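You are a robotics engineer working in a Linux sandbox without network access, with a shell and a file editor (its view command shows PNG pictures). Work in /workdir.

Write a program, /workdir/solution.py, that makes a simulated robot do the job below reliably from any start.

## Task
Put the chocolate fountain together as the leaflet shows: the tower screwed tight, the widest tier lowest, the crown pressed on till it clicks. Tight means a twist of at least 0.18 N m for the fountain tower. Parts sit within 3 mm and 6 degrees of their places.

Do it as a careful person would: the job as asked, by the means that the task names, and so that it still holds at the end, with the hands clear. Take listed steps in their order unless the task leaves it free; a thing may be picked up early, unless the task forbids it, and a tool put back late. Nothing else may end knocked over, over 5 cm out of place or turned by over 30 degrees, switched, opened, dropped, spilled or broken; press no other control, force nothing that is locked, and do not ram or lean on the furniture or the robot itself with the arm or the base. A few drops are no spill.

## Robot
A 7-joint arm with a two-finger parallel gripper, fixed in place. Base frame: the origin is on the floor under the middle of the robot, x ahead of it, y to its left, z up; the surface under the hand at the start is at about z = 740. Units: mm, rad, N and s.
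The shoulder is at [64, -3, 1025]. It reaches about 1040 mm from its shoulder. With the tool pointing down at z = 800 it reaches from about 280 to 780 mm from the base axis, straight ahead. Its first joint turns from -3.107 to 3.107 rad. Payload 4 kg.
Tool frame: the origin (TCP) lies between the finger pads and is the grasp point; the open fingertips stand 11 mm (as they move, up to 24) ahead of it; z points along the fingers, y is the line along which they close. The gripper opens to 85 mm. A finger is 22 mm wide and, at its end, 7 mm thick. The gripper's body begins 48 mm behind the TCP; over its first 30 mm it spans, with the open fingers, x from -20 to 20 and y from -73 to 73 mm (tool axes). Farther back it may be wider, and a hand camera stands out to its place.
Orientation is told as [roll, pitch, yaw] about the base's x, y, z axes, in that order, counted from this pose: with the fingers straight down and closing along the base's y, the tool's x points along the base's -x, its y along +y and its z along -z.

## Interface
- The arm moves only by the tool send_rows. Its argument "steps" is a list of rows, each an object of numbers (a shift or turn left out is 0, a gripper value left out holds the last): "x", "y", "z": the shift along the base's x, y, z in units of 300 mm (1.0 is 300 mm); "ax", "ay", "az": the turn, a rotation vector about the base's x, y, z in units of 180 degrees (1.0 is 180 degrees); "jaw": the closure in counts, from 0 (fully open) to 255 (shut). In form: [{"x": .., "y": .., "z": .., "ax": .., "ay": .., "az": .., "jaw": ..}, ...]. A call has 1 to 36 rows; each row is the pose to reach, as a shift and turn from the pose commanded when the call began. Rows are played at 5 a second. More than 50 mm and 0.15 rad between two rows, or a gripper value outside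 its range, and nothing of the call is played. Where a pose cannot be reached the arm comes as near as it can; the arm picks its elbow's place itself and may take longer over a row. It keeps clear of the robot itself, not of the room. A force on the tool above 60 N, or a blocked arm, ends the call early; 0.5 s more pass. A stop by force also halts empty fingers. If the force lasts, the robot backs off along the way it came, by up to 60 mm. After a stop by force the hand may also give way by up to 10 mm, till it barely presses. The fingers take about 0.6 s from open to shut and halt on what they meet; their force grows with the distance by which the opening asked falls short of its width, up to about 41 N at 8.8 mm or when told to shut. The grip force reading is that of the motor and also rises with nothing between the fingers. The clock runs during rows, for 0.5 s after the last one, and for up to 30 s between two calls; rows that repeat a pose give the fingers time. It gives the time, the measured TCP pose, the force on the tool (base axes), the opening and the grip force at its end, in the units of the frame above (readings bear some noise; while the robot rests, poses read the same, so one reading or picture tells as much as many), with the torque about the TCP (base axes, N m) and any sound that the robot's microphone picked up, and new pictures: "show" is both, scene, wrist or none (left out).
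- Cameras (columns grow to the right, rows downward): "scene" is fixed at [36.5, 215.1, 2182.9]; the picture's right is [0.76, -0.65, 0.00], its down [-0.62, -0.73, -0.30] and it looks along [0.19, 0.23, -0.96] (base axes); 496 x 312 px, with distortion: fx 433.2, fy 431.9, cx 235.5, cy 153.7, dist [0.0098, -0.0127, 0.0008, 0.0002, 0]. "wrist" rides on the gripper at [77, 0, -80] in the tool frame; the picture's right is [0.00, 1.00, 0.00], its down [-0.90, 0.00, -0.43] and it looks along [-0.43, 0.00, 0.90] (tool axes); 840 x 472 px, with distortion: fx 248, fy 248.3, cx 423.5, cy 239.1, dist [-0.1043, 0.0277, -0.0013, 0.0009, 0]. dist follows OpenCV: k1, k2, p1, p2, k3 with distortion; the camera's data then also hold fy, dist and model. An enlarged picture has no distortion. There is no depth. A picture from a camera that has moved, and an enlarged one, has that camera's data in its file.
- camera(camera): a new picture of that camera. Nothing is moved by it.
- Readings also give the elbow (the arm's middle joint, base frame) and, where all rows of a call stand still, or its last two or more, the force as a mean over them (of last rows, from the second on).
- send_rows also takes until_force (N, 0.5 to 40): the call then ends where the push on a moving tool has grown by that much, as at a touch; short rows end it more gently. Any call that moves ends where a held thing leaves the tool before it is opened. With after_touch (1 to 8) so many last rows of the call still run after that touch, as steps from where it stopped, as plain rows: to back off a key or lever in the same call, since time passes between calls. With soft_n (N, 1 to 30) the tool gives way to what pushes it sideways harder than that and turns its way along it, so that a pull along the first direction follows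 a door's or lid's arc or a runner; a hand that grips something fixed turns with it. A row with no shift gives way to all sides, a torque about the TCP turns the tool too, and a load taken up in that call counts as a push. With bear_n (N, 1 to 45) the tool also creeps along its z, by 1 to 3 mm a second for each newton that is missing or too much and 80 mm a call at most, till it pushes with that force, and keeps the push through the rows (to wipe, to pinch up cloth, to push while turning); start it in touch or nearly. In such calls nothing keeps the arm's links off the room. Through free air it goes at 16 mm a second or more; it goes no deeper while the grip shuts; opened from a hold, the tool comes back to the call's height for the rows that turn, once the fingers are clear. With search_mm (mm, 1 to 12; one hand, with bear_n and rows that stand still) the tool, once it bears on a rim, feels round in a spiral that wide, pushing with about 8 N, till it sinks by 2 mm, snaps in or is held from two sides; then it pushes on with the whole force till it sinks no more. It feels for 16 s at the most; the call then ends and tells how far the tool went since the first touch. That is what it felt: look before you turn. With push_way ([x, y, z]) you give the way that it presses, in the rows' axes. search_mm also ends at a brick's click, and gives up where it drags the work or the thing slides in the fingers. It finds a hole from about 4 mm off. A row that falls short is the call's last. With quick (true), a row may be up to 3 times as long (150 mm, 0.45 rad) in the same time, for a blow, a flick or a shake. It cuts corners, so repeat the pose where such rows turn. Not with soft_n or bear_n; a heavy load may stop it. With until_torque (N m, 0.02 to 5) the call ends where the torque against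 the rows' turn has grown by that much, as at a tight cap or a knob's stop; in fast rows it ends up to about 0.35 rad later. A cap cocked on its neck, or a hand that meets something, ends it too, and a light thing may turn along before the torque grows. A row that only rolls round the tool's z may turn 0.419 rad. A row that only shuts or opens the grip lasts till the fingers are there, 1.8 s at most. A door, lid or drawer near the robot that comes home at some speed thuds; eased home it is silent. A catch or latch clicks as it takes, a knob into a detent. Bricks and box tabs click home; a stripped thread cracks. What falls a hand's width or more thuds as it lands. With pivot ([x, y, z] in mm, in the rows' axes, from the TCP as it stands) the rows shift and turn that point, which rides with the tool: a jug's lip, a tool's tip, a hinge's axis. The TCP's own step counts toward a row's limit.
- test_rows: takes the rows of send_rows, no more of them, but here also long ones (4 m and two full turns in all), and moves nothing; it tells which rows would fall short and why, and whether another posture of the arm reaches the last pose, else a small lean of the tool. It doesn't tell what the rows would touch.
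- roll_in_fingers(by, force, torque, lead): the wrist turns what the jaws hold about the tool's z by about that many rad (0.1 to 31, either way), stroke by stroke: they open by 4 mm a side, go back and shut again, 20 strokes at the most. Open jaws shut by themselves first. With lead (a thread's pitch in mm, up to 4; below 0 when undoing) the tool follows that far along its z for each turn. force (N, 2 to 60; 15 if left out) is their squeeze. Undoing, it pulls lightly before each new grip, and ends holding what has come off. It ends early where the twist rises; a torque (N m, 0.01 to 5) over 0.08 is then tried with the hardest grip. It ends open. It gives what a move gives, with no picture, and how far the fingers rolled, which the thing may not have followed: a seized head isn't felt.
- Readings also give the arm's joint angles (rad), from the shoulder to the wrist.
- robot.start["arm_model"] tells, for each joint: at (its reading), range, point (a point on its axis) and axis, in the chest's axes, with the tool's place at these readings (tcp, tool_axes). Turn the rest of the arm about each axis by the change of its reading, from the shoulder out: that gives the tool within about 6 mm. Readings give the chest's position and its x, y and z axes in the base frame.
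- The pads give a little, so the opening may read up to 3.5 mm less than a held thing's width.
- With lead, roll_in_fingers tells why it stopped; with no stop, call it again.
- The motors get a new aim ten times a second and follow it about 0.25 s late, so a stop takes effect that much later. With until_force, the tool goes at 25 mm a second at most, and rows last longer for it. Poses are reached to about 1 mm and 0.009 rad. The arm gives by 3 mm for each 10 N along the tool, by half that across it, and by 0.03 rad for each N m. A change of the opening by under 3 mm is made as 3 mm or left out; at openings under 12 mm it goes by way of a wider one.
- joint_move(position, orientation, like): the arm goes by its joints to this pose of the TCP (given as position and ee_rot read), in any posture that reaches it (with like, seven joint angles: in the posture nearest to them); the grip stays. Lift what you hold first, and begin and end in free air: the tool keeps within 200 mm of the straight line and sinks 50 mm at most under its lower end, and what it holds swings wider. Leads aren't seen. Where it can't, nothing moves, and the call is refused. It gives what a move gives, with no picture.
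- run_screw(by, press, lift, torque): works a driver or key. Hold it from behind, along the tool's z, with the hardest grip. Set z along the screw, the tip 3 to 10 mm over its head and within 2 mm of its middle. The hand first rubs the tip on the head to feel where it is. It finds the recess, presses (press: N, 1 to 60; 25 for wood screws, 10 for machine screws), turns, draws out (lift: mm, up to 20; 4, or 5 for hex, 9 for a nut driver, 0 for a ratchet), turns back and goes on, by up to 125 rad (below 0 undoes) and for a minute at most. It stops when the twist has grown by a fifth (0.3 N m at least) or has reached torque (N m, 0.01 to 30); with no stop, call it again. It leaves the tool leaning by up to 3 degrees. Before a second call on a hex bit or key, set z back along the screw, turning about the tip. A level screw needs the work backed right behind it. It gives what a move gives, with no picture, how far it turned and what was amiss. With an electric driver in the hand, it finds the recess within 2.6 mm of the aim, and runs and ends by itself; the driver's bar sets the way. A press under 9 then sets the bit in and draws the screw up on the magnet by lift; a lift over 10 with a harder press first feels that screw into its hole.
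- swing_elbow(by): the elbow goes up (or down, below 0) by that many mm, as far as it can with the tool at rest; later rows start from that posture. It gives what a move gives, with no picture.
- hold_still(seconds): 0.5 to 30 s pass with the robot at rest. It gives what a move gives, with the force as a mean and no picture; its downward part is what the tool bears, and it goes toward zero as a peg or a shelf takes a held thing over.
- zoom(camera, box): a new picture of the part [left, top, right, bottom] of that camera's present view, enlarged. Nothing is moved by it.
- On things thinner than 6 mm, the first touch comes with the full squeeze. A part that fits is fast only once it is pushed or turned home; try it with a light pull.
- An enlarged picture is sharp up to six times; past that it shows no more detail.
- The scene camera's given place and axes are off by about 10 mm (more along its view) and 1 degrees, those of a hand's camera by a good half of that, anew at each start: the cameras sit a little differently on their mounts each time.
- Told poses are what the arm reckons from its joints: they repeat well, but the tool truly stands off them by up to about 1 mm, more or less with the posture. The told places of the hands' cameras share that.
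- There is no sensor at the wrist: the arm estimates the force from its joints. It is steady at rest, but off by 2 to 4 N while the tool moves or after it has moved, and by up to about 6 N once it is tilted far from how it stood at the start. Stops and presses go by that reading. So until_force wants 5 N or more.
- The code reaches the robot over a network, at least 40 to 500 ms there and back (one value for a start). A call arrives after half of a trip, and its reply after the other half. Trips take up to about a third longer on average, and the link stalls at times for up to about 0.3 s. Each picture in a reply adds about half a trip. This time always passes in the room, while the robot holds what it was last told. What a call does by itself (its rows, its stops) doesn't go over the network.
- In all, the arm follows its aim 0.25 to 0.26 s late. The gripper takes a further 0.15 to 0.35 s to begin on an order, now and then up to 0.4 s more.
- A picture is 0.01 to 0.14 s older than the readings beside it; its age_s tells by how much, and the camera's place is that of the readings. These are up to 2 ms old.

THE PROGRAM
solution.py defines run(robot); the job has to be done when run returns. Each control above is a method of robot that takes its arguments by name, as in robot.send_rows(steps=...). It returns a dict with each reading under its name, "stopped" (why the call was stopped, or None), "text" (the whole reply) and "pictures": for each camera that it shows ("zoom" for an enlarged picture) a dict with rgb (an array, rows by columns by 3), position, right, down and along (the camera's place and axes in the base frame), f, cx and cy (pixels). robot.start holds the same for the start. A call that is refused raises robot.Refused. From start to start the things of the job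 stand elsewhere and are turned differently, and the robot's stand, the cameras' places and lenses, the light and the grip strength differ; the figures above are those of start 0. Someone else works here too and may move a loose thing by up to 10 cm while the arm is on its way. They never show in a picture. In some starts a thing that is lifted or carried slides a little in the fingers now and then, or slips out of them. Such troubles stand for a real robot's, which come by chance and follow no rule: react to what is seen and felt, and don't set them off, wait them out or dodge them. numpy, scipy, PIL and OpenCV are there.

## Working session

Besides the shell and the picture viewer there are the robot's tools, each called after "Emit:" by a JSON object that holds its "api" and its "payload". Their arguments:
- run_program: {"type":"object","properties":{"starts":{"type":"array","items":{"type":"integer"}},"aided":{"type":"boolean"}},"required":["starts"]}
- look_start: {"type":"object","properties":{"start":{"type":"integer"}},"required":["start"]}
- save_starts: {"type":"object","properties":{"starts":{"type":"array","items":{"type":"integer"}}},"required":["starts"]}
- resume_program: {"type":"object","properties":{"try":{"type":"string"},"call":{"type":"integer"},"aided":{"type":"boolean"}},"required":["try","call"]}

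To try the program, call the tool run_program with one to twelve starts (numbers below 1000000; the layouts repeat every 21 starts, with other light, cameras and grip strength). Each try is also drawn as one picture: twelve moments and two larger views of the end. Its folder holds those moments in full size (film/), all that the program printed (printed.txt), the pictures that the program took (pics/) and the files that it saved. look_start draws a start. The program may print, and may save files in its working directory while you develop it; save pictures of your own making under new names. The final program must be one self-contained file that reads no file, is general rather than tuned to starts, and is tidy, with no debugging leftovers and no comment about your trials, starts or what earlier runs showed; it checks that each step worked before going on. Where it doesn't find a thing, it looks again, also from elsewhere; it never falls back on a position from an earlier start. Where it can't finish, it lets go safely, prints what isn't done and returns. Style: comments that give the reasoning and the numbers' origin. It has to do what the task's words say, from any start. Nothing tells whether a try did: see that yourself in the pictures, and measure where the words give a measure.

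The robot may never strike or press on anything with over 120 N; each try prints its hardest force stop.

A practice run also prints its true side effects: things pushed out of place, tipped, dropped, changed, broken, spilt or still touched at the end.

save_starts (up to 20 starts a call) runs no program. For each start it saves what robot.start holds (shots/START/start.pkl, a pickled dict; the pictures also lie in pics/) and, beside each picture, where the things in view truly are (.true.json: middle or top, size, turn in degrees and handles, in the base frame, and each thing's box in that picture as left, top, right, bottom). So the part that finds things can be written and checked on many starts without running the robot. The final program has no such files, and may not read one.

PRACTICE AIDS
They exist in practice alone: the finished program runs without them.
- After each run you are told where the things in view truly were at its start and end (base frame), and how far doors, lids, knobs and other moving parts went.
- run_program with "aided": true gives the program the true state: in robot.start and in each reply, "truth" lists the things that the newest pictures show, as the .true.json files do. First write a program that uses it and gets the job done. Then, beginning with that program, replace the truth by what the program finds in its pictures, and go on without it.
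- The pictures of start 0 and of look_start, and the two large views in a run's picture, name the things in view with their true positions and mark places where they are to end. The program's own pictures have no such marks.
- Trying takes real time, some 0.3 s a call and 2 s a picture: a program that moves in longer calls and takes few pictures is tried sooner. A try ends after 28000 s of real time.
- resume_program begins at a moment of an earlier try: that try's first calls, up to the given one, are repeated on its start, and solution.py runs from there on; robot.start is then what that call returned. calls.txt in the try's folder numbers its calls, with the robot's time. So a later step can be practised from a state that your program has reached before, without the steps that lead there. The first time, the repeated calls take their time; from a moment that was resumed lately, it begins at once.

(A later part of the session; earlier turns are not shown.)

Emit:
{"api": "run_program", "payload": {"starts": [34,44,45,46,47,48,49,50,51,52,53,54], "aided": true}}

```text
start 34: the program ran to its end; ended at 975 s after 479 calls; force stops 0; side effects: none; picture: runs/038_start34/film.png
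truly, at the start (base frame, mm): fountain motor middle [314.0, 392.0, 806.0], turned 46.0 degrees; fountain bowl middle [126.0, 632.0, 773.0], turned -43.0 degrees; sealing ring middle [276.0, 565.0, 763.0], turned -43.0 degrees; spiral auger middle [542.0, 307.0, 853.0], turned -43.0 degrees; widest tier middle [102.0, 439.0, 770.0], turned -43.0 degrees; spacer sleeve middle [516.0, 260.0, 763.0], turned 136.0 degrees; wide tier middle [287.0, 204.0, 769.0], turned -126.0 degrees; spacer sleeve middle [501.0, 29.0, 763.0], turned -149.0 degrees; narrow tier middle [-66.0, 523.0, 768.0], turned 52.0 degrees; spacer sleeve middle [437.0, 302.0, 763.0], turned -26.0 degrees; narrowest tier middle [434.0, 92.0, 767.0], turned -43.0 degrees; fountain tower middle [625.0, 253.0, 769.0], turned 132.0 degrees; fountain crown middle [593.0, 109.0, 763.0], turned -92.0 degrees
truly, at the end (base frame, mm): fountain motor middle [314.0, 392.0, 806.0], turned 46.0 degrees; fountain bowl middle [314.0, 392.0, 858.0], turned -42.0 degrees; spiral auger middle [313.0, 393.0, 961.0], turned -32.0 degrees; widest tier middle [313.0, 393.0, 887.0], turned -45.0 degrees; wide tier middle [314.0, 392.0, 928.0], turned -163.0 degrees; narrow tier middle [314.0, 392.0, 969.0], turned -2.0 degrees; narrowest tier middle [313.0, 392.0, 1010.0], turned 2.0 degrees; fountain tower middle [314.0, 392.0, 943.0], turned 162.0 degrees; fountain crown middle [314.0, 392.0, 1042.0], turned 114.0 degrees; fountain board middle [292.0, 385.0, 766.0], turned -43.0 degrees
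The fountain is together.

start 44: the program ran to its end; ended at 1047 s after 517 calls; force stops 0; side effects: none; picture: runs/038_start44/film.png
truly, at the start (base frame, mm): fountain motor middle [291.0, 476.0, 806.0], turned -131.0 degrees; fountain bowl middle [164.0, 754.0, 773.0], turned -45.0 degrees; sealing ring middle [313.0, 683.0, 763.0], turned -45.0 degrees; spiral auger middle [570.0, 418.0, 853.0], turned -45.0 degrees; widest tier middle [134.0, 562.0, 770.0], turned -45.0 degrees; spacer sleeve middle [462.0, 144.0, 763.0], turned -138.0 degrees; wide tier middle [582.0, 224.0, 769.0], turned 59.0 degrees; spacer sleeve middle [688.0, 396.0, 758.0], turned -171.0 degrees; narrow tier middle [-51.0, 679.0, 766.0], turned -40.0 degrees; spacer sleeve middle [440.0, 540.0, 763.0], turned -79.0 degrees; narrowest tier middle [708.0, 293.0, 763.0], turned 53.0 degrees; fountain tower middle [360.0, 587.0, 772.0], turned -176.0 degrees; fountain crown middle [413.0, 277.0, 766.0], turned -179.0 degrees; fountain board middle [323.0, 503.0, 766.0], turned -45.0 degrees
truly, at the end (base frame, mm): fountain motor middle [291.0, 476.0, 806.0], turned -131.0 degrees; fountain bowl middle [291.0, 476.0, 858.0], turned -31.0 degrees; spiral auger middle [292.0, 477.0, 961.0], turned -45.0 degrees; widest tier middle [291.0, 477.0, 887.0], turned -64.0 degrees; wide tier middle [291.0, 477.0, 928.0], turned 119.0 degrees; narrow tier middle [291.0, 476.0, 969.0], turned -84.0 degrees; narrowest tier middle [291.0, 477.0, 1010.0], turned 81.0 degrees; fountain tower middle [291.0, 476.0, 943.0], turned -125.0 degrees; fountain crown middle [291.0, 476.0, 1042.0], turned -139.0 degrees; fountain board middle [323.0, 503.0, 766.0],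 turned -45.0 degrees
Setback: the bowl is no longer where it was.
Setback: the spacer sleeve has moved.
The fountain is together.

start 45: the program ran to its end; ended at 954 s after 487 calls; force stops 0; side effects: none; picture: runs/038_start45/film.png
truly, at the start (base frame, mm): fountain motor middle [283.0, 304.0, 806.0], turned 136.0 degrees; fountain bowl middle [199.0, 646.0, 773.0], turned -45.0 degrees; sealing ring middle [347.0, 575.0, 763.0], turned -45.0 degrees; spiral auger middle [605.0, 310.0, 853.0], turned -45.0 degrees; widest tier middle [169.0, 453.0, 770.0], turned -45.0 degrees; spacer sleeve middle [698.0, 150.0, 758.0], turned 98.0 degrees; wide tier middle [460.0, 250.0, 769.0], turned -126.0 degrees; spacer sleeve middle [405.0, 407.0, 763.0], turned 2.0 degrees; narrow tier middle [50.0, 547.0, 768.0], turned -45.0 degrees; spacer sleeve middle [758.0, 241.0, 758.0], turned 34.0 degrees; narrowest tier middle [535.0, 120.0, 767.0], turned 141.0 degrees; fountain tower middle [332.0, 442.0, 772.0], turned -157.0 degrees; fountain crown middle [629.0, 192.0, 766.0], turned 129.0 degrees
truly, at the end (base frame, mm): fountain motor middle [283.0, 304.0, 806.0], turned 136.0 degrees; fountain bowl middle [283.0, 304.0, 858.0], turned -18.0 degrees; spiral auger middle [283.0, 303.0, 961.0], turned -11.0 degrees; widest tier middle [283.0, 304.0, 887.0], turned -97.0 degrees; wide tier middle [283.0, 304.0, 928.0], turned -79.0 degrees; narrow tier middle [283.0, 304.0, 969.0], turned -93.0 degrees; narrowest tier middle [282.0, 304.0, 1010.0], turned -162.0 degrees; fountain tower middle [283.0, 304.0, 943.0], turned -119.0 degrees; fountain crown middle [283.0, 304.0, 1042.0], turned -172.0 degrees; fountain board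 middle [358.0, 395.0, 766.0], turned -45.0 degrees
Setback: the tower has moved.
The fountain is together.

start 46: the program ran to its end; ended at 1107 s after 496 calls; force stops 0; side effects: none; picture: runs/038_start46/film.png
truly, at the start (base frame, mm): fountain motor middle [420.0, 306.0, 806.0], turned -44.0 degrees; fountain bowl middle [270.0, 568.0, 773.0], turned -44.0 degrees; sealing ring middle [420.0, 500.0, 763.0], turned -44.0 degrees; spiral auger middle [683.0, 240.0, 853.0], turned -44.0 degrees; widest tier middle [189.0, 391.0, 770.0], turned -129.0 degrees; spacer sleeve middle [772.0, 222.0, 763.0], turned 86.0 degrees; wide tier middle [468.0, 102.0, 769.0], turned 31.0 degrees; spacer sleeve middle [346.0, 199.0, 763.0], turned 62.0 degrees; narrow tier middle [53.0, 474.0, 765.0], turned 41.0 degrees; spacer sleeve middle [678.0, 10.0, 763.0], turned 150.0 degrees; narrowest tier middle [574.0, 26.0, 767.0], turned -44.0 degrees; fountain tower middle [575.0, 214.0, 772.0], turned 82.0 degrees; fountain crown middle [735.0, 101.0, 766.0], turned -178.0 degrees; fountain board middle [434.0, 320.0, 766.0], turned -44.0 degrees
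truly, at the end (base frame, mm): fountain motor middle [419.0, 306.0, 806.0], turned -45.0 degrees; fountain bowl middle [419.0, 306.0, 858.0], turned -62.0 degrees; spiral auger middle [419.0, 307.0, 961.0], turned -35.0 degrees; widest tier middle [420.0, 306.0, 887.0], turned -177.0 degrees; wide tier middle [419.0, 306.0, 928.0], turned 52.0 degrees; narrow tier middle [419.0, 306.0, 969.0], turned -17.0 degrees; narrowest tier middle [419.0, 306.0, 1010.0], turned -23.0 degrees; fountain tower middle [419.0, 306.0, 943.0], turned -112.0 degrees; fountain crown middle [419.0, 306.0, 1042.0], turned -128.0 degrees; fountain board middle [434.0, 320.0, 766.0], turned -44.0 degrees
Setback: the bowl is no longer where it was.
The fountain is together.

start 47: the program ran to its end; ended at 1045 s after 483 calls; force stops 0; side effects: none; picture: runs/038_start47/film.png
truly, at the start (base frame, mm): fountain motor middle [241.0, 421.0, 806.0], turned -45.0 degrees; fountain bowl middle [96.0, 686.0, 773.0], turned -45.0 degrees; sealing ring middle [244.0, 615.0, 763.0], turned -45.0 degrees; spiral auger middle [502.0, 350.0, 853.0], turned -45.0 degrees; widest tier middle [66.0, 494.0, 770.0], turned -45.0 degrees; spacer sleeve middle [396.0, 529.0, 763.0], turned -146.0 degrees; wide tier middle [332.0, 210.0, 769.0], turned -73.0 degrees; spacer sleeve middle [169.0, 321.0, 763.0], turned -152.0 degrees; narrow tier middle [-96.0, 627.0, 768.0], turned -63.0 degrees; spacer sleeve middle [551.0, 191.0, 763.0], turned -51.0 degrees; narrowest tier middle [416.0, 96.0, 767.0], turned -112.0 degrees; fountain tower middle [189.0, 559.0, 772.0], turned -7.0 degrees; fountain crown middle [593.0, 326.0, 766.0], turned 31.0 degrees
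truly, at the end (base frame, mm): fountain motor middle [241.0, 420.0, 806.0], turned -46.0 degrees; fountain bowl middle [240.0, 421.0, 858.0], turned -16.0 degrees; spiral auger middle [240.0, 420.0, 961.0], turned -16.0 degrees; widest tier middle [241.0, 421.0, 887.0], turned 96.0 degrees; wide tier middle [240.0, 421.0, 928.0], turned -123.0 degrees; narrow tier middle [241.0, 421.0, 969.0], turned -103.0 degrees; narrowest tier middle [241.0, 421.0, 1010.0], turned -50.0 degrees; fountain tower middle [241.0, 420.0, 943.0], turned -47.0 degrees; fountain crown middle [241.0, 420.0, 1042.0], turned 31.0 degrees; fountain board middle [255.0, 435.0, 766.0], turned -45.0 degrees
The fountain is together.

start 48: the program ran to its end; ended at 1061 s after 475 calls; force stops 0; side effects: none; picture: runs/038_start48/film.png
truly, at the start (base frame, mm): fountain motor middle [282.0, 509.0, 806.0], turned -46.0 degrees; fountain bowl middle [140.0, 776.0, 773.0], turned -46.0 degrees; sealing ring middle [288.0, 704.0, 763.0], turned -46.0 degrees; spiral auger middle [543.0, 435.0, 853.0], turned -46.0 degrees; widest tier middle [108.0, 584.0, 770.0], turned -46.0 degrees; spacer sleeve middle [591.0, 483.0, 758.0], turned -7.0 degrees; wide tier middle [347.0, 328.0, 769.0], turned -46.0 degrees; spacer sleeve middle [516.0, 164.0, 759.0], turned -62.0 degrees; narrow tier middle [-19.0, 720.0, 768.0], turned -133.0 degrees; spacer sleeve middle [610.0, 314.0, 763.0], turned -145.0 degrees; narrowest tier middle [401.0, 185.0, 767.0], turned -133.0 degrees; fountain tower middle [511.0, 540.0, 769.0], turned 20.0 degrees; fountain crown middle [636.0, 413.0, 766.0], turned -75.0 degrees; fountain board middle [296.0, 523.0, 766.0], turned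 -46.0 degrees
truly, at the end (base frame, mm): fountain motor middle [281.0, 509.0, 806.0], turned -47.0 degrees; fountain bowl middle [282.0, 509.0, 858.0], turned -28.0 degrees; spiral auger middle [280.0, 511.0, 961.0], turned 93.0 degrees; widest tier middle [281.0, 509.0, 887.0], turned -55.0 degrees; wide tier middle [281.0, 508.0, 928.0], turned 55.0 degrees; narrow tier middle [281.0, 509.0, 969.0], turned -153.0 degrees; narrowest tier middle [281.0, 509.0, 1010.0], turned -52.0 degrees; fountain tower middle [281.0, 509.0, 943.0], turned -67.0 degrees; fountain crown middle [281.0, 509.0, 1042.0], turned -48.0 degrees; fountain board middle [296.0, 523.0, 766.0], turned -46.0 degrees
The fountain is together.

start 49: the program ran to its end; ended at 1028 s after 522 calls; force stops 0; side effects: none; picture: runs/038_start49/film.png
truly, at the start (base frame, mm): fountain motor middle [222.0, 425.0, 806.0], turned -45.0 degrees; fountain bowl middle [77.0, 691.0, 773.0], turned -45.0 degrees; sealing ring middle [226.0, 619.0, 763.0], turned -45.0 degrees; spiral auger middle [483.0, 353.0, 853.0], turned -45.0 degrees; widest tier middle [47.0, 498.0, 770.0], turned -45.0 degrees; spacer sleeve middle [391.0, 318.0, 763.0], turned -75.0 degrees; wide tier middle [292.0, 227.0, 769.0], turned 145.0 degrees; spacer sleeve middle [375.0, 458.0, 763.0], turned 71.0 degrees; narrow tier middle [-121.0, 647.0, 768.0], turned -135.0 degrees; spacer sleeve middle [578.0, 194.0, 758.0], turned 177.0 degrees; narrowest tier middle [411.0, 139.0, 767.0], turned 103.0 degrees; fountain tower middle [542.0, 377.0, 768.0], turned 155.0 degrees; fountain crown middle [630.0, 271.0, 762.0], turned 69.0 degrees; fountain board middle [236.0, 439.0, 766.0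], turned -45.0 degrees; fountain leaflet middle [335.0, 799.0, 873.0], turned -34.0 degrees
truly, at the end (base frame, mm): fountain motor middle [221.0, 424.0, 806.0], turned -46.0 degrees; fountain bowl middle [221.0, 425.0, 858.0], turned -16.0 degrees; spiral auger middle [221.0, 423.0, 961.0], turned 7.0 degrees; widest tier middle [221.0, 424.0, 887.0], turned 98.0 degrees; wide tier middle [221.0, 424.0, 928.0], turned 112.0 degrees; narrow tier middle [221.0, 424.0, 969.0], turned -137.0 degrees; narrowest tier middle [222.0, 424.0, 1010.0], turned 162.0 degrees; fountain tower middle [221.0, 424.0, 943.0], turned -48.0 degrees; fountain crown middle [221.0, 424.0, 1042.0], turned -131.0 degrees; fountain board middle [236.0, 439.0, 766.0], turned -45.0 degrees
Setback: the widest tier is not in the fingers.
The fountain is together.

start 50: the program ran to its end; ended at 1244 s after 598 calls; force stops 0; side effects: none; picture: runs/038_start50/film.png
truly, at the start (base frame, mm): fountain motor middle [308.0, 487.0, 806.0], turned -45.0 degrees; fountain bowl middle [163.0, 752.0, 773.0], turned -45.0 degrees; sealing ring middle [312.0, 681.0, 763.0], turned -45.0 degrees; spiral auger middle [570.0, 416.0, 853.0], turned -45.0 degrees; widest tier middle [134.0, 559.0, 770.0], turned -45.0 degrees; spacer sleeve middle [525.0, 442.0, 763.0], turned -138.0 degrees; wide tier middle [413.0, 242.0, 769.0], turned -23.0 degrees; spacer sleeve middle [612.0, 474.0, 758.0], turned 117.0 degrees; narrow tier middle [-51.0, 705.0, 766.0], turned -12.0 degrees; spacer sleeve middle [593.0, 233.0, 763.0], turned 42.0 degrees; narrowest tier middle [502.0, 113.0, 764.0], turned 54.0 degrees; fountain tower middle [734.0, 303.0, 760.0],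 turned -50.0 degrees; fountain crown middle [497.0, 527.0, 766.0], turned 178.0 degrees
truly, at the end (base frame, mm): fountain motor middle [308.0, 486.0, 806.0], turned -45.0 degrees; fountain bowl middle [309.0, 486.0, 858.0], turned -27.0 degrees; spiral auger middle [308.0, 485.0, 961.0], turned 35.0 degrees; widest tier middle [309.0, 485.0, 887.0], turned -54.0 degrees; wide tier middle [309.0, 486.0, 928.0], turned -1.0 degrees; narrow tier middle [308.0, 486.0, 969.0], turned -23.0 degrees; narrowest tier middle [308.0, 486.0, 1010.0], turned 117.0 degrees; fountain tower middle [308.0, 486.0, 943.0], turned 63.0 degrees; fountain crown middle [308.0, 486.0, 1042.0], turned -146.0 degrees; fountain board middle [322.0, 501.0, 766.0], turned -45.0 degrees
Setback: there is no room to grip the spacer sleeve.
Setback: the spacer sleeve is no longer where it was.
The fountain is together.

start 51: the program ran to its end; ended at 1143 s after 541 calls; force stops 0; side effects: none; picture: runs/038_start51/film.png
truly, at the start (base frame, mm): fountain motor middle [560.0, 195.0, 806.0], turned -91.0 degrees; fountain bowl middle [650.0, 484.0, 773.0], turned -91.0 degrees; sealing ring middle [702.0, 328.0, 763.0], turned -91.0 degrees; spiral auger middle [690.0, -42.0, 853.0], turned -91.0 degrees; widest tier middle [491.0, 372.0, 770.0], turned -91.0 degrees; spacer sleeve middle [727.0, 144.0, 763.0], turned 90.0 degrees; wide tier middle [476.0, 22.0, 769.0], turned -91.0 degrees; spacer sleeve middle [668.0, -218.0, 759.0], turned 141.0 degrees; narrow tier middle [476.0, 522.0, 768.0], turned -91.0 degrees; spacer sleeve middle [514.0, -84.0, 763.0], turned 43.0 degrees; narrowest tier middle [559.0, -217.0, 764.0], turned 38.0 degrees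; fountain tower middle [725.0, 19.0, 848.0], turned -65.0 degrees; fountain crown middle [642.0, 24.0, 766.0], turned 14.0 degrees; fountain board middle [580.0, 195.0, 766.0], turned -91.0 degrees
truly, at the end (base frame, mm): fountain motor middle [559.0, 195.0, 806.0], turned -92.0 degrees; fountain bowl middle [559.0, 195.0, 858.0], turned -122.0 degrees; spiral auger middle [558.0, 193.0, 961.0], turned -94.0 degrees; widest tier middle [558.0, 195.0, 887.0], turned -101.0 degrees; wide tier middle [559.0, 196.0, 928.0], turned -61.0 degrees; narrow tier middle [559.0, 195.0, 969.0], turned -129.0 degrees; narrowest tier middle [559.0, 195.0, 1010.0], turned 108.0 degrees; fountain tower middle [559.0, 195.0, 943.0], turned -56.0 degrees; fountain crown middle [559.0, 195.0, 1042.0], turned 41.0 degrees; fountain board middle [580.0, 195.0, 766.0], turned -91.0 degrees
Setback: the sealing ring does not go down to its seat.
Setback: the place is out of reach.
The fountain is together.

start 52: the program ran to its end; ended at 965 s after 492 calls; force stops 0; side effects: none; picture: runs/038_start52/film.png
truly, at the start (base frame, mm): fountain motor middle [237.0, 487.0, 806.0], turned -45.0 degrees; fountain bowl middle [92.0, 752.0, 773.0], turned -45.0 degrees; sealing ring middle [241.0, 681.0, 763.0], turned -45.0 degrees; spiral auger middle [499.0, 416.0, 853.0], turned -45.0 degrees; widest tier middle [63.0, 559.0, 770.0], turned -45.0 degrees; spacer sleeve middle [363.0, 554.0, 763.0], turned 26.0 degrees; wide tier middle [555.0, 252.0, 769.0], turned -158.0 degrees; spacer sleeve middle [385.0, 439.0, 763.0], turned -103.0 degrees; narrow tier middle [-74.0, 636.0, 768.0], turned 45.0 degrees; spacer sleeve middle [484.0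, 153.0, 759.0], turned -44.0 degrees; narrowest tier middle [386.0, 204.0, 767.0], turned -45.0 degrees; fountain tower middle [460.0, 359.0, 772.0], turned 72.0 degrees; fountain crown middle [625.0, 397.0, 760.0], turned 28.0 degrees
truly, at the end (base frame, mm): fountain motor middle [238.0, 486.0, 806.0], turned -45.0 degrees; fountain bowl middle [237.0, 487.0, 858.0], turned -23.0 degrees; spiral auger middle [237.0, 488.0, 961.0], turned -3.0 degrees; widest tier middle [237.0, 486.0, 887.0], turned 14.0 degrees; wide tier middle [237.0, 486.0, 928.0], turned -52.0 degrees; narrow tier middle [237.0, 486.0, 969.0], turned 26.0 degrees; narrowest tier middle [237.0, 486.0, 1010.0], turned -20.0 degrees; fountain tower middle [238.0, 486.0, 943.0], turned -155.0 degrees; fountain crown middle [238.0, 486.0, 1042.0], turned 93.0 degrees; fountain board middle [252.0, 501.0, 766.0], turned -45.0 degrees
Setback: the narrowest tier is no longer where it was.
The fountain is together.

start 53: the program ran to its end; ended at 895 s after 481 calls; force stops 0; side effects: none; picture: runs/038_start53/film.png
truly, at the start (base frame, mm): fountain motor middle [346.0, 365.0, 806.0], turned -45.0 degrees; fountain bowl middle [201.0, 630.0, 773.0], turned -45.0 degrees; sealing ring middle [349.0, 560.0, 763.0], turned -45.0 degrees; spiral auger middle [608.0, 295.0, 853.0], turned -45.0 degrees; widest tier middle [143.0, 419.0, 770.0], turned 48.0 degrees; spacer sleeve middle [652.0, 154.0, 763.0], turned 123.0 degrees; wide tier middle [414.0, 185.0, 769.0], turned -45.0 degrees; spacer sleeve middle [232.0, 291.0, 763.0], turned 152.0 degrees; narrow tier middle [-7.0, 563.0, 768.0], turned -73.0 degrees; spacer sleeve middle [543.0, 23.0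, 763.0], turned -103.0 degrees; narrowest tier middle [495.0, 83.0, 767.0], turned -45.0 degrees; fountain tower middle [422.0, 501.0, 772.0], turned 116.0 degrees; fountain crown middle [754.0, 239.0, 763.0], turned 31.0 degrees; fountain board middle [360.0, 379.0, 766.0], turned -45.0 degrees
truly, at the end (base frame, mm): fountain motor middle [346.0, 365.0, 806.0], turned -45.0 degrees; fountain bowl middle [346.0, 365.0, 858.0], turned -106.0 degrees; spiral auger middle [346.0, 364.0, 961.0], turned 12.0 degrees; widest tier middle [346.0, 366.0, 887.0], turned 38.0 degrees; wide tier middle [346.0, 365.0, 928.0], turned -34.0 degrees; narrow tier middle [346.0, 365.0, 969.0], turned -113.0 degrees; narrowest tier middle [346.0, 366.0, 1010.0], turned 0.0 degrees; fountain tower middle [346.0, 365.0, 943.0], turned -71.0 degrees; fountain crown middle [346.0, 365.0, 1042.0], turned 58.0 degrees; fountain board middle [360.0, 379.0, 766.0], turned -45.0 degrees
The fountain is together.

start 54: the program ran to its end; ended at 839 s after 462 calls; force stops 0; side effects: none; picture: runs/038_start54/film.png
truly, at the start (base frame, mm): fountain motor middle [346.0, 371.0, 806.0], turned -45.0 degrees; fountain bowl middle [201.0, 636.0, 773.0], turned -45.0 degrees; sealing ring middle [350.0, 565.0, 763.0], turned -45.0 degrees; spiral auger middle [608.0, 300.0, 853.0], turned -45.0 degrees; widest tier middle [136.0, 422.0, 770.0], turned 58.0 degrees; spacer sleeve middle [270.0, 283.0, 763.0], turned -55.0 degrees; wide tier middle [413.0, 191.0, 769.0], turned -45.0 degrees; spacer sleeve middle [483.0, 266.0, 763.0], turned 176.0 degrees; narrow tier middle [-7.0, 573.0, 768.0], turned 59.0 degrees; spacer sleeve middle [701.0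, 266.0, 763.0], turned 122.0 degrees; narrowest tier middle [489.0, 39.0, 767.0], turned -96.0 degrees; fountain tower middle [542.0, 116.0, 773.0], turned 152.0 degrees; fountain crown middle [650.0, 357.0, 761.0], turned 36.0 degrees; fountain board middle [361.0, 385.0, 766.0], turned -45.0 degrees
truly, at the end (base frame, mm): fountain motor middle [347.0, 371.0, 806.0], turned -45.0 degrees; fountain bowl middle [347.0, 371.0, 858.0], turned -104.0 degrees; spiral auger middle [347.0, 371.0, 961.0], turned -43.0 degrees; widest tier middle [347.0, 371.0, 887.0], turned 48.0 degrees; wide tier middle [347.0, 371.0, 928.0], turned -34.0 degrees; narrow tier middle [347.0, 371.0, 969.0], turned 19.0 degrees; narrowest tier middle [347.0, 371.0, 1010.0], turned -50.0 degrees; fountain tower middle [347.0, 371.0, 943.0], turned -71.0 degrees; fountain crown middle [347.0, 371.0, 1042.0], turned 58.0 degrees; fountain board middle [361.0, 385.0, 766.0], turned -45.0 degrees
The fountain is together.
```

```bash
cd /workdir && ls && wc -l src/*.py && ls runs | tail -30 && cat runs/038_start51/log.txt | cut -c1-220 | head -150
```

```text
my
pics
runs
shots
solution.py
src
start0
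   253 src/10_shapes.py
   243 src/20_vision.py
   408 src/30_finding.py
   193 src/40_arm.py
   268 src/50_planning.py
   159 src/60_scout.py
   498 src/70_job.py
  2022 total
035_start36
035_start37
035_start38
035_start39
035_start40
035_start42
035_start43
035_start44
035_start45
036_start25
036_start32
036_start34
036_start45
036_start6
037_start33
037_start34
037_start45
037_start6
038_start34
038_start44
038_start45
038_start46
038_start47
038_start48
038_start49
038_start50
038_start51
038_start52
038_start53
038_start54
== checkpoint 0 bowl t=0 real 0
in [ 360.7   46.8 1174.3] [-0.66 -0.   -0.8   1.45  0.    1.69  2.63] [49.9, -2.0, 1446.0]
table 0.11 [644.61 192.31 752.  ] -89.99 [462.5 270. ] motor [(array([562.6 , 218.29, 752.  ]), array([0., 0., 1.]))]
calibrated 1.0 [ 2.13  0.09 -0.71] [-0.95  0.26  0.29] [559.03 194.71 752.  ]
stack 0.77 0.86 [-0.21  0.47 -0.39]
  found bowl foot [650.2 483.9 752.2] tilt 0.2 az 41 0.82
  found sealing ring foot [700.9 327.6 761.2] tilt 0.6 az 138 0.86
  found crown foot [641.3  23.8 752.2] tilt 0.4 az -38 0.92
  found widest tier foot [490.1 372.  752.9] tilt 0.1 az 33 0.86
  found wide tier foot [475.1  22.7 752.7] tilt 0.4 az -144 0.8
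  found narrow tier foot [475.1 522.3 753. ] tilt 1.3 az -100 0.87
  found narrowest tier foot [ 557.7 -212.3  750. ] tilt 16.6 az -92 0.85
  found auger foot [688.8 -41.8 752. ] tilt 0.2 az -92 0.81
  found tower foot [724.2  19.4 752.1] tilt 0.2 az -79 0.77
  found spacer sleeve foot [726.4 144.  752.6] tilt 1.7 az 168 0.73
  found spacer sleeve foot [ 667.7 -214.3  748.7] tilt 25.0 az -93 0.69
  found spacer sleeve foot [513.3 -83.9 752. ] tilt 0.1 az -18 0.6
missing []
    [dbg 001 survey]
== checkpoint 38 bowl t=82 real 116
grip bowl True 1.29 tilt 0.0 [ 0.   54.03 86.07] open 22.0
  seen bowl foot [650.4 482.5 751.7] tilt 0.3 az 151 moved [ 0.04 -1.45 -0.5 ] 0.74 0.86 0.93
    [dbg 002 take]
  seen bowl foot [650.5 482.5 751.7] tilt 0.4 az 152 moved [ 0.11  0.   -0.03] 0.74 0.85 0.93
    [dbg 003 take]
  gap 4.3 35.4 [1.1, -0.2, 1.7]
  lifted [-1.33 -1.98 35.03]
  held [-1.02  0.24 -2.28] [-1.05  0.22  0.15] y 64.83 0.53 0.81 0.92
    [dbg 004 held]
  route 1 [0.24 0.45 0.01 0.53 0.16 0.14 0.49]
  held [-0.02 -0.09  0.14] [ 0.1  -0.05 -0.03] y 64.77 0.53 0.8 0.87
    [dbg 005 held]
  vantage 70.02 -35.3 0.0 54
  route 1 [0.24 0.21 0.01 0.44 0.27 0.31 0.47]
  vantage -40.53 -120.43 0.0 54
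  guide [ 0.56 -0.67  0.3 ] 0.73 0.89
    [dbg 006 guide]
  held [-0. -0. -0.] [-0. -0. -0.] y 64.77 0.53 0.8 0.9
    [dbg 007 held]
  TRUTH fountain motor [560.0, 195.0, 806.0] [752.0, 860.0] tilt 0 yaw -91.0
  TRUTH fountain bowl [559.0, 196.0, 895.0] [873.0, 917.0] tilt 1 yaw -120.0
  touch stopped in row 14: the force on the tool [ 0.19 -0.12  6.29] [0.3, 0.8, 1.0] [0.0, 0.4, -0.05]
  down stopped in row 14: the force o [ 0.19 -0.12  0.29]
  held [-0.01  0.43 -0.07] [-0.39  0.03  0.02] y 65.08 0.53 0.78 0.85
    [dbg 008 held]
  part off [0.59 0.09 0.06] tilt 0.46
  on stack [ 0.57 -0.09 -0.29] 0.42 0.79 0.95 0.71
    [dbg 009 check]
  TRUTH fountain motor [560.0, 195.0, 806.0] [752.0, 860.0] tilt 0 yaw -91.0
  TRUTH fountain bowl [560.0, 196.0, 858.0] [837.0, 879.0] tilt 0 yaw -120.0
== checkpoint 67 sealing ring t=148 real 187
grip sealing ring True 0.8 tilt 15.0 [-2.71  0.   20.18] open 66
  seen sealing ring foot [701.5 326.6 760.2] tilt 0.4 az 41 moved [ 0.63 -1.02 -0.91] 0.97 0.98 0.88
    [dbg 010 take]
  seen sealing ring foot [701.5 326.6 760. ] tilt 0.4 az 22 moved [-0.06  0.06 -0.24] 0.97 0.98 0.86
    [dbg 011 take]
  gap 46.3 10.4 [-0.2, -1.4, 0.6]
  lifted [ 0.57 -1.72 35.  ]
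  held [-0.5   1.24 -1.98] [-2.99 -0.6  -0.81] y 0.69 -0.05 0.93 0.9
    [dbg 012 held]
  route 1 [0.19 0.54 0.01 0.71 0.1  0.54 0.45]
  held [ 0. -0.  0.] [-0. -0. -0.] y 0.69 -0.05 0.95 0.93
    [dbg 013 held]
  vantage 20.52 -35.21 0.0 54
  vantage -20.41 -35.36 0.0 54
  guide [-0.42 -0.23 -0.16] 0.85 0.85
    [dbg 014 guide]
  held [ 0. -0.  0.] [-0. -0. -0.] y 0.69 -0.05 0.95 0.93
    [dbg 015 held]
  TRUTH fountain motor [560.0, 195.0, 806.0] [752.0, 860.0] tilt 0 yaw -91.0
  TRUTH sealing ring [559.0, 195.0, 896.0] [893.0, 900.0] tilt 1 yaw -97.0
  touch stopped in row 7: the force on the tool  [ 0.05 -0.15 15.1 ] [0.2, -0.5, 2.2] [0.02, 0.25, -0.07]
  touch stopped in row 5: the force on the tool  [ 0.05 -0.15 15.  ] [0.2, -0.4, 2.0] [0.01, 0.22, -0.08]
  down stopped in row 5: the force on [ 0.05 -0.15  9.  ]
  held [ 0.51  0.01 -3.45] [ -0.41 -14.79   0.7 ] y 0.69 -0.05 0.95 0.97
    [dbg 016 held]
  part off [-0.02 -0.35 12.24] tilt 14.83
  TRUTH fountain motor [560.0, 195.0, 806.0] [752.0, 860.0] tilt 0 yaw -91.0
  TRUTH sealing ring [560.0, 195.0, 855.0] [843.0, 867.0] tilt 19 yaw -95.0
  touch stopped in row 2: the force on the tool  [ -0.2   -0.02 -51.  ] [0.5, -0.4, -0.2] [0.02, 0.1, 0.09]
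  held [-0.6  -0.    0.47] [-0.14 -4.7   0.22] y 0.69 -0.05 0.92 1.0
    [dbg 017 held]
  TRUTH fountain motor [560.0, 195.0, 806.0] [752.0, 860.0] tilt 0 yaw -91.0
  TRUTH sealing ring [560.0, 196.0, 897.0] [893.0, 900.0] tilt 1 yaw -95.0
  touch stopped in row 7: the force on the tool  [-0.22  0.2  16.93] [0.0, -0.9, 2.0] [0.06, 0.29, 0.17]
  touch stopped in row 4: the force on the tool  [-0.32 -0.1  16.93] [-0.6, -1.8, 2.3] [0.03, 0.18, 0.21]
  down stopped in row 4: the force on [-0.32 -0.1  10.93]
  search None [-0.72 -1.2  10.93]
  touch stopped in row 5: the force on the tool  [ 0.2   0.1  17.03] [-0.6, -0.7, 2.0] [0.04, 0.19, 0.06]
  touch stopped in row 4: the force on the tool  [ 0.    0.2  16.93] [-0.9, 0.2, 2.2] [-0.08, 0.17, -0.05]
  down stopped in row 4: the force on [ 0.    0.2  10.93]
  held [-0.34 -0.01 -0.03] [-0.29 -1.47 -0.11] y 0.66 -0.06 0.95 1.0
    [dbg 018 held]
  part off [-0.36 -0.71 10.55] tilt 0.18
  TRUTH fountain motor [559.0, 195.0, 806.0] [752.0, 860.0] tilt 0 yaw -91.0
  TRUTH sealing ring [559.0, 195.0, 855.0] [850.0, 859.0] tilt 2 yaw -98.0
  held [0. 0. 0.] [-0.  0. -0.] y 0.66 -0.06 0.95 1.0
    [dbg 019 held]
  TRUTH fountain motor [559.0, 195.0, 806.0] [752.0, 860.0] tilt 0 yaw -91.0
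  TRUTH sealing ring [559.0, 196.0, 896.0] [892.0, 900.0] tilt 2 yaw -98.0
  touch stopped in row 6: the force on the tool  [-0.21 -0.08 16.92] [-1.5, -0.8, 1.0] [0.01, 0.06, 0.02]
  touch stopped in row 4: the force on the tool  [-0.01 -0.08 16.92] [-1.3, -1.9, 1.7] [0.12, 0.22, 0.09]
  down stopped in row 4: the force on [-0.01 -0.08 10.92]
  search None [-1.21 -0.18 10.52]
  touch stopped in row 4: the force on the tool  [ 0.1   0.   16.62] [0.9, -1.4, 1.8] [0.1, 0.36, 0.22]
  touch stopped in row 4: the force on the tool  [ 0.1   0.   16.62] [1.0, -0.5, 1.5] [-0.05, 0.36, 0.15]
  down stopped in row 4: the force on [ 0.1   0.   10.62]
  held [-0.14 -0.07 -0.54] [-0.45 -0.36 -0.31] y 0.57 -0.07 0.97 0.99
    [dbg 020 held]
  part off [-0.5  -0.58 10.97] tilt 1.81
  TRUTH fountain motor [559.0, 195.0, 806.0] [752.0, 860.0] tilt 0 yaw -91.0
  TRUTH sealing ring [559.0, 195.0, 855.0] [850.0, 860.0] tilt 4 yaw -100.0
Setback: the sealing ring does not go down to its seat.
  TRUTH fountain motor [559.0, 195.0, 806.0] [752.0, 860.0] tilt 0 yaw -91.0
  TRUTH fountain bowl [559.0, 195.0, 858.0] [837.0, 879.0] tilt 0 yaw -121.0
  TRUTH sealing ring [559.0, 195.0, 905.0] [900.0, 910.0] tilt 4 yaw -100.0
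  TRUTH spiral auger [690.0, -42.0, 853.0] [752.0, 954.0] tilt 0 yaw -91.0
  TRUTH widest tier [491.0, 372.0, 770.0] [752.0, 788.0] tilt 0 yaw -91.0
  TRUTH spacer sleeve [727.0, 144.0, 763.0] [752.0, 774.0] tilt 0 yaw 90.0
  TRUTH wide tier [476.0, 22.0, 769.0] [752.0, 786.0] tilt 0 yaw -91.0
  TRUTH spacer sleeve [668.0, -218.0, 759.0] [736.0, 781.0] tilt 25 yaw 141.0
  TRUTH narrow tier [476.0, 522.0, 768.0] [752.0, 784.0] tilt 0 yaw -91.0
  TRUTH spacer sleeve [514.0, -84.0, 763.0] [752.0, 774.0] tilt 0 yaw 43.0
  TRUTH narrowest tier [559.0, -217.0, 764.0] [736.0, 792.0] tilt 16 yaw 38.0
  TRUTH fountain tower [725.0, 19.0, 848.0] [752.0, 945.0] tilt 0 yaw -65.0
  TRUTH fountain crown [642.0, 24.0, 766.0] [752.0, 780.0] tilt 0 yaw 14.0
  TRUTH fountain board [580.0, 195.0, 766.0] [740.0, 792.0] tilt 0 yaw -91.0
  TRUTH fountain leaflet [888.0, 394.0, 873.0] [740.0, 1005.0] tilt 0 yaw -91.0
== checkpoint 123 sealing ring t=269 real 335
stack 0.63 0.83 [-0.71  0.8  -0.49]
== checkpoint 134 sealing ring t=287 real 351
Setback: the place is out of reach.
  TRUTH fountain motor [559.0, 195.0, 806.0] [752.0, 860.0] tilt 0 yaw -91.0
  TRUTH fountain bowl [559.0, 195.0, 858.0] [837.0, 879.0] tilt 0 yaw -121.0
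  TRUTH sealing ring [460.0, 398.0, 1108.0] [1096.0, 1119.0] tilt 15 yaw -104.0
  TRUTH spiral auger [690.0, -42.0, 853.0] [752.0, 954.0] tilt 0 yaw -91.0
  TRUTH widest tier [491.0, 372.0, 770.0] [752.0, 788.0] tilt 0 yaw -91.0
  TRUTH spacer sleeve [727.0, 144.0, 763.0] [752.0, 774.0] tilt 0 yaw 90.0
  TRUTH wide tier [476.0, 22.0, 769.0] [752.0, 786.0] tilt 0 yaw -91.0
  TRUTH spacer sleeve [668.0, -218.0, 759.0] [736.0, 781.0] tilt 25 yaw 141.0
  TRUTH narrow tier [476.0, 522.0, 768.0] [752.0, 784.0] tilt 0 yaw -91.0
  TRUTH spacer sleeve [514.0, -84.0, 763.0] [752.0, 774.0] tilt 0 yaw 43.0
  TRUTH narrowest tier [559.0, -217.0, 764.0] [736.0, 792.0] tilt 16 yaw 38.0
  TRUTH fountain tower [725.0, 19.0, 848.0] [752.0, 945.0] tilt 0 yaw -65.0
  TRUTH fountain crown [642.0, 24.0, 766.0] [752.0, 780.0] tilt 0 yaw 14.0
  TRUTH fountain board [580.0, 195.0, 766.0] [740.0, 792.0] tilt 0 yaw -91.0
== checkpoint 135 sealing ring t=287 real 353
stack 0.64 0.83 [-0.07 -0.01 -0.56]
  held [-0.12  0.09  0.17] [ 0.32 -1.34  0.36] y 0.68 -0.06 0.92 0.99
    [dbg 021 held]
```

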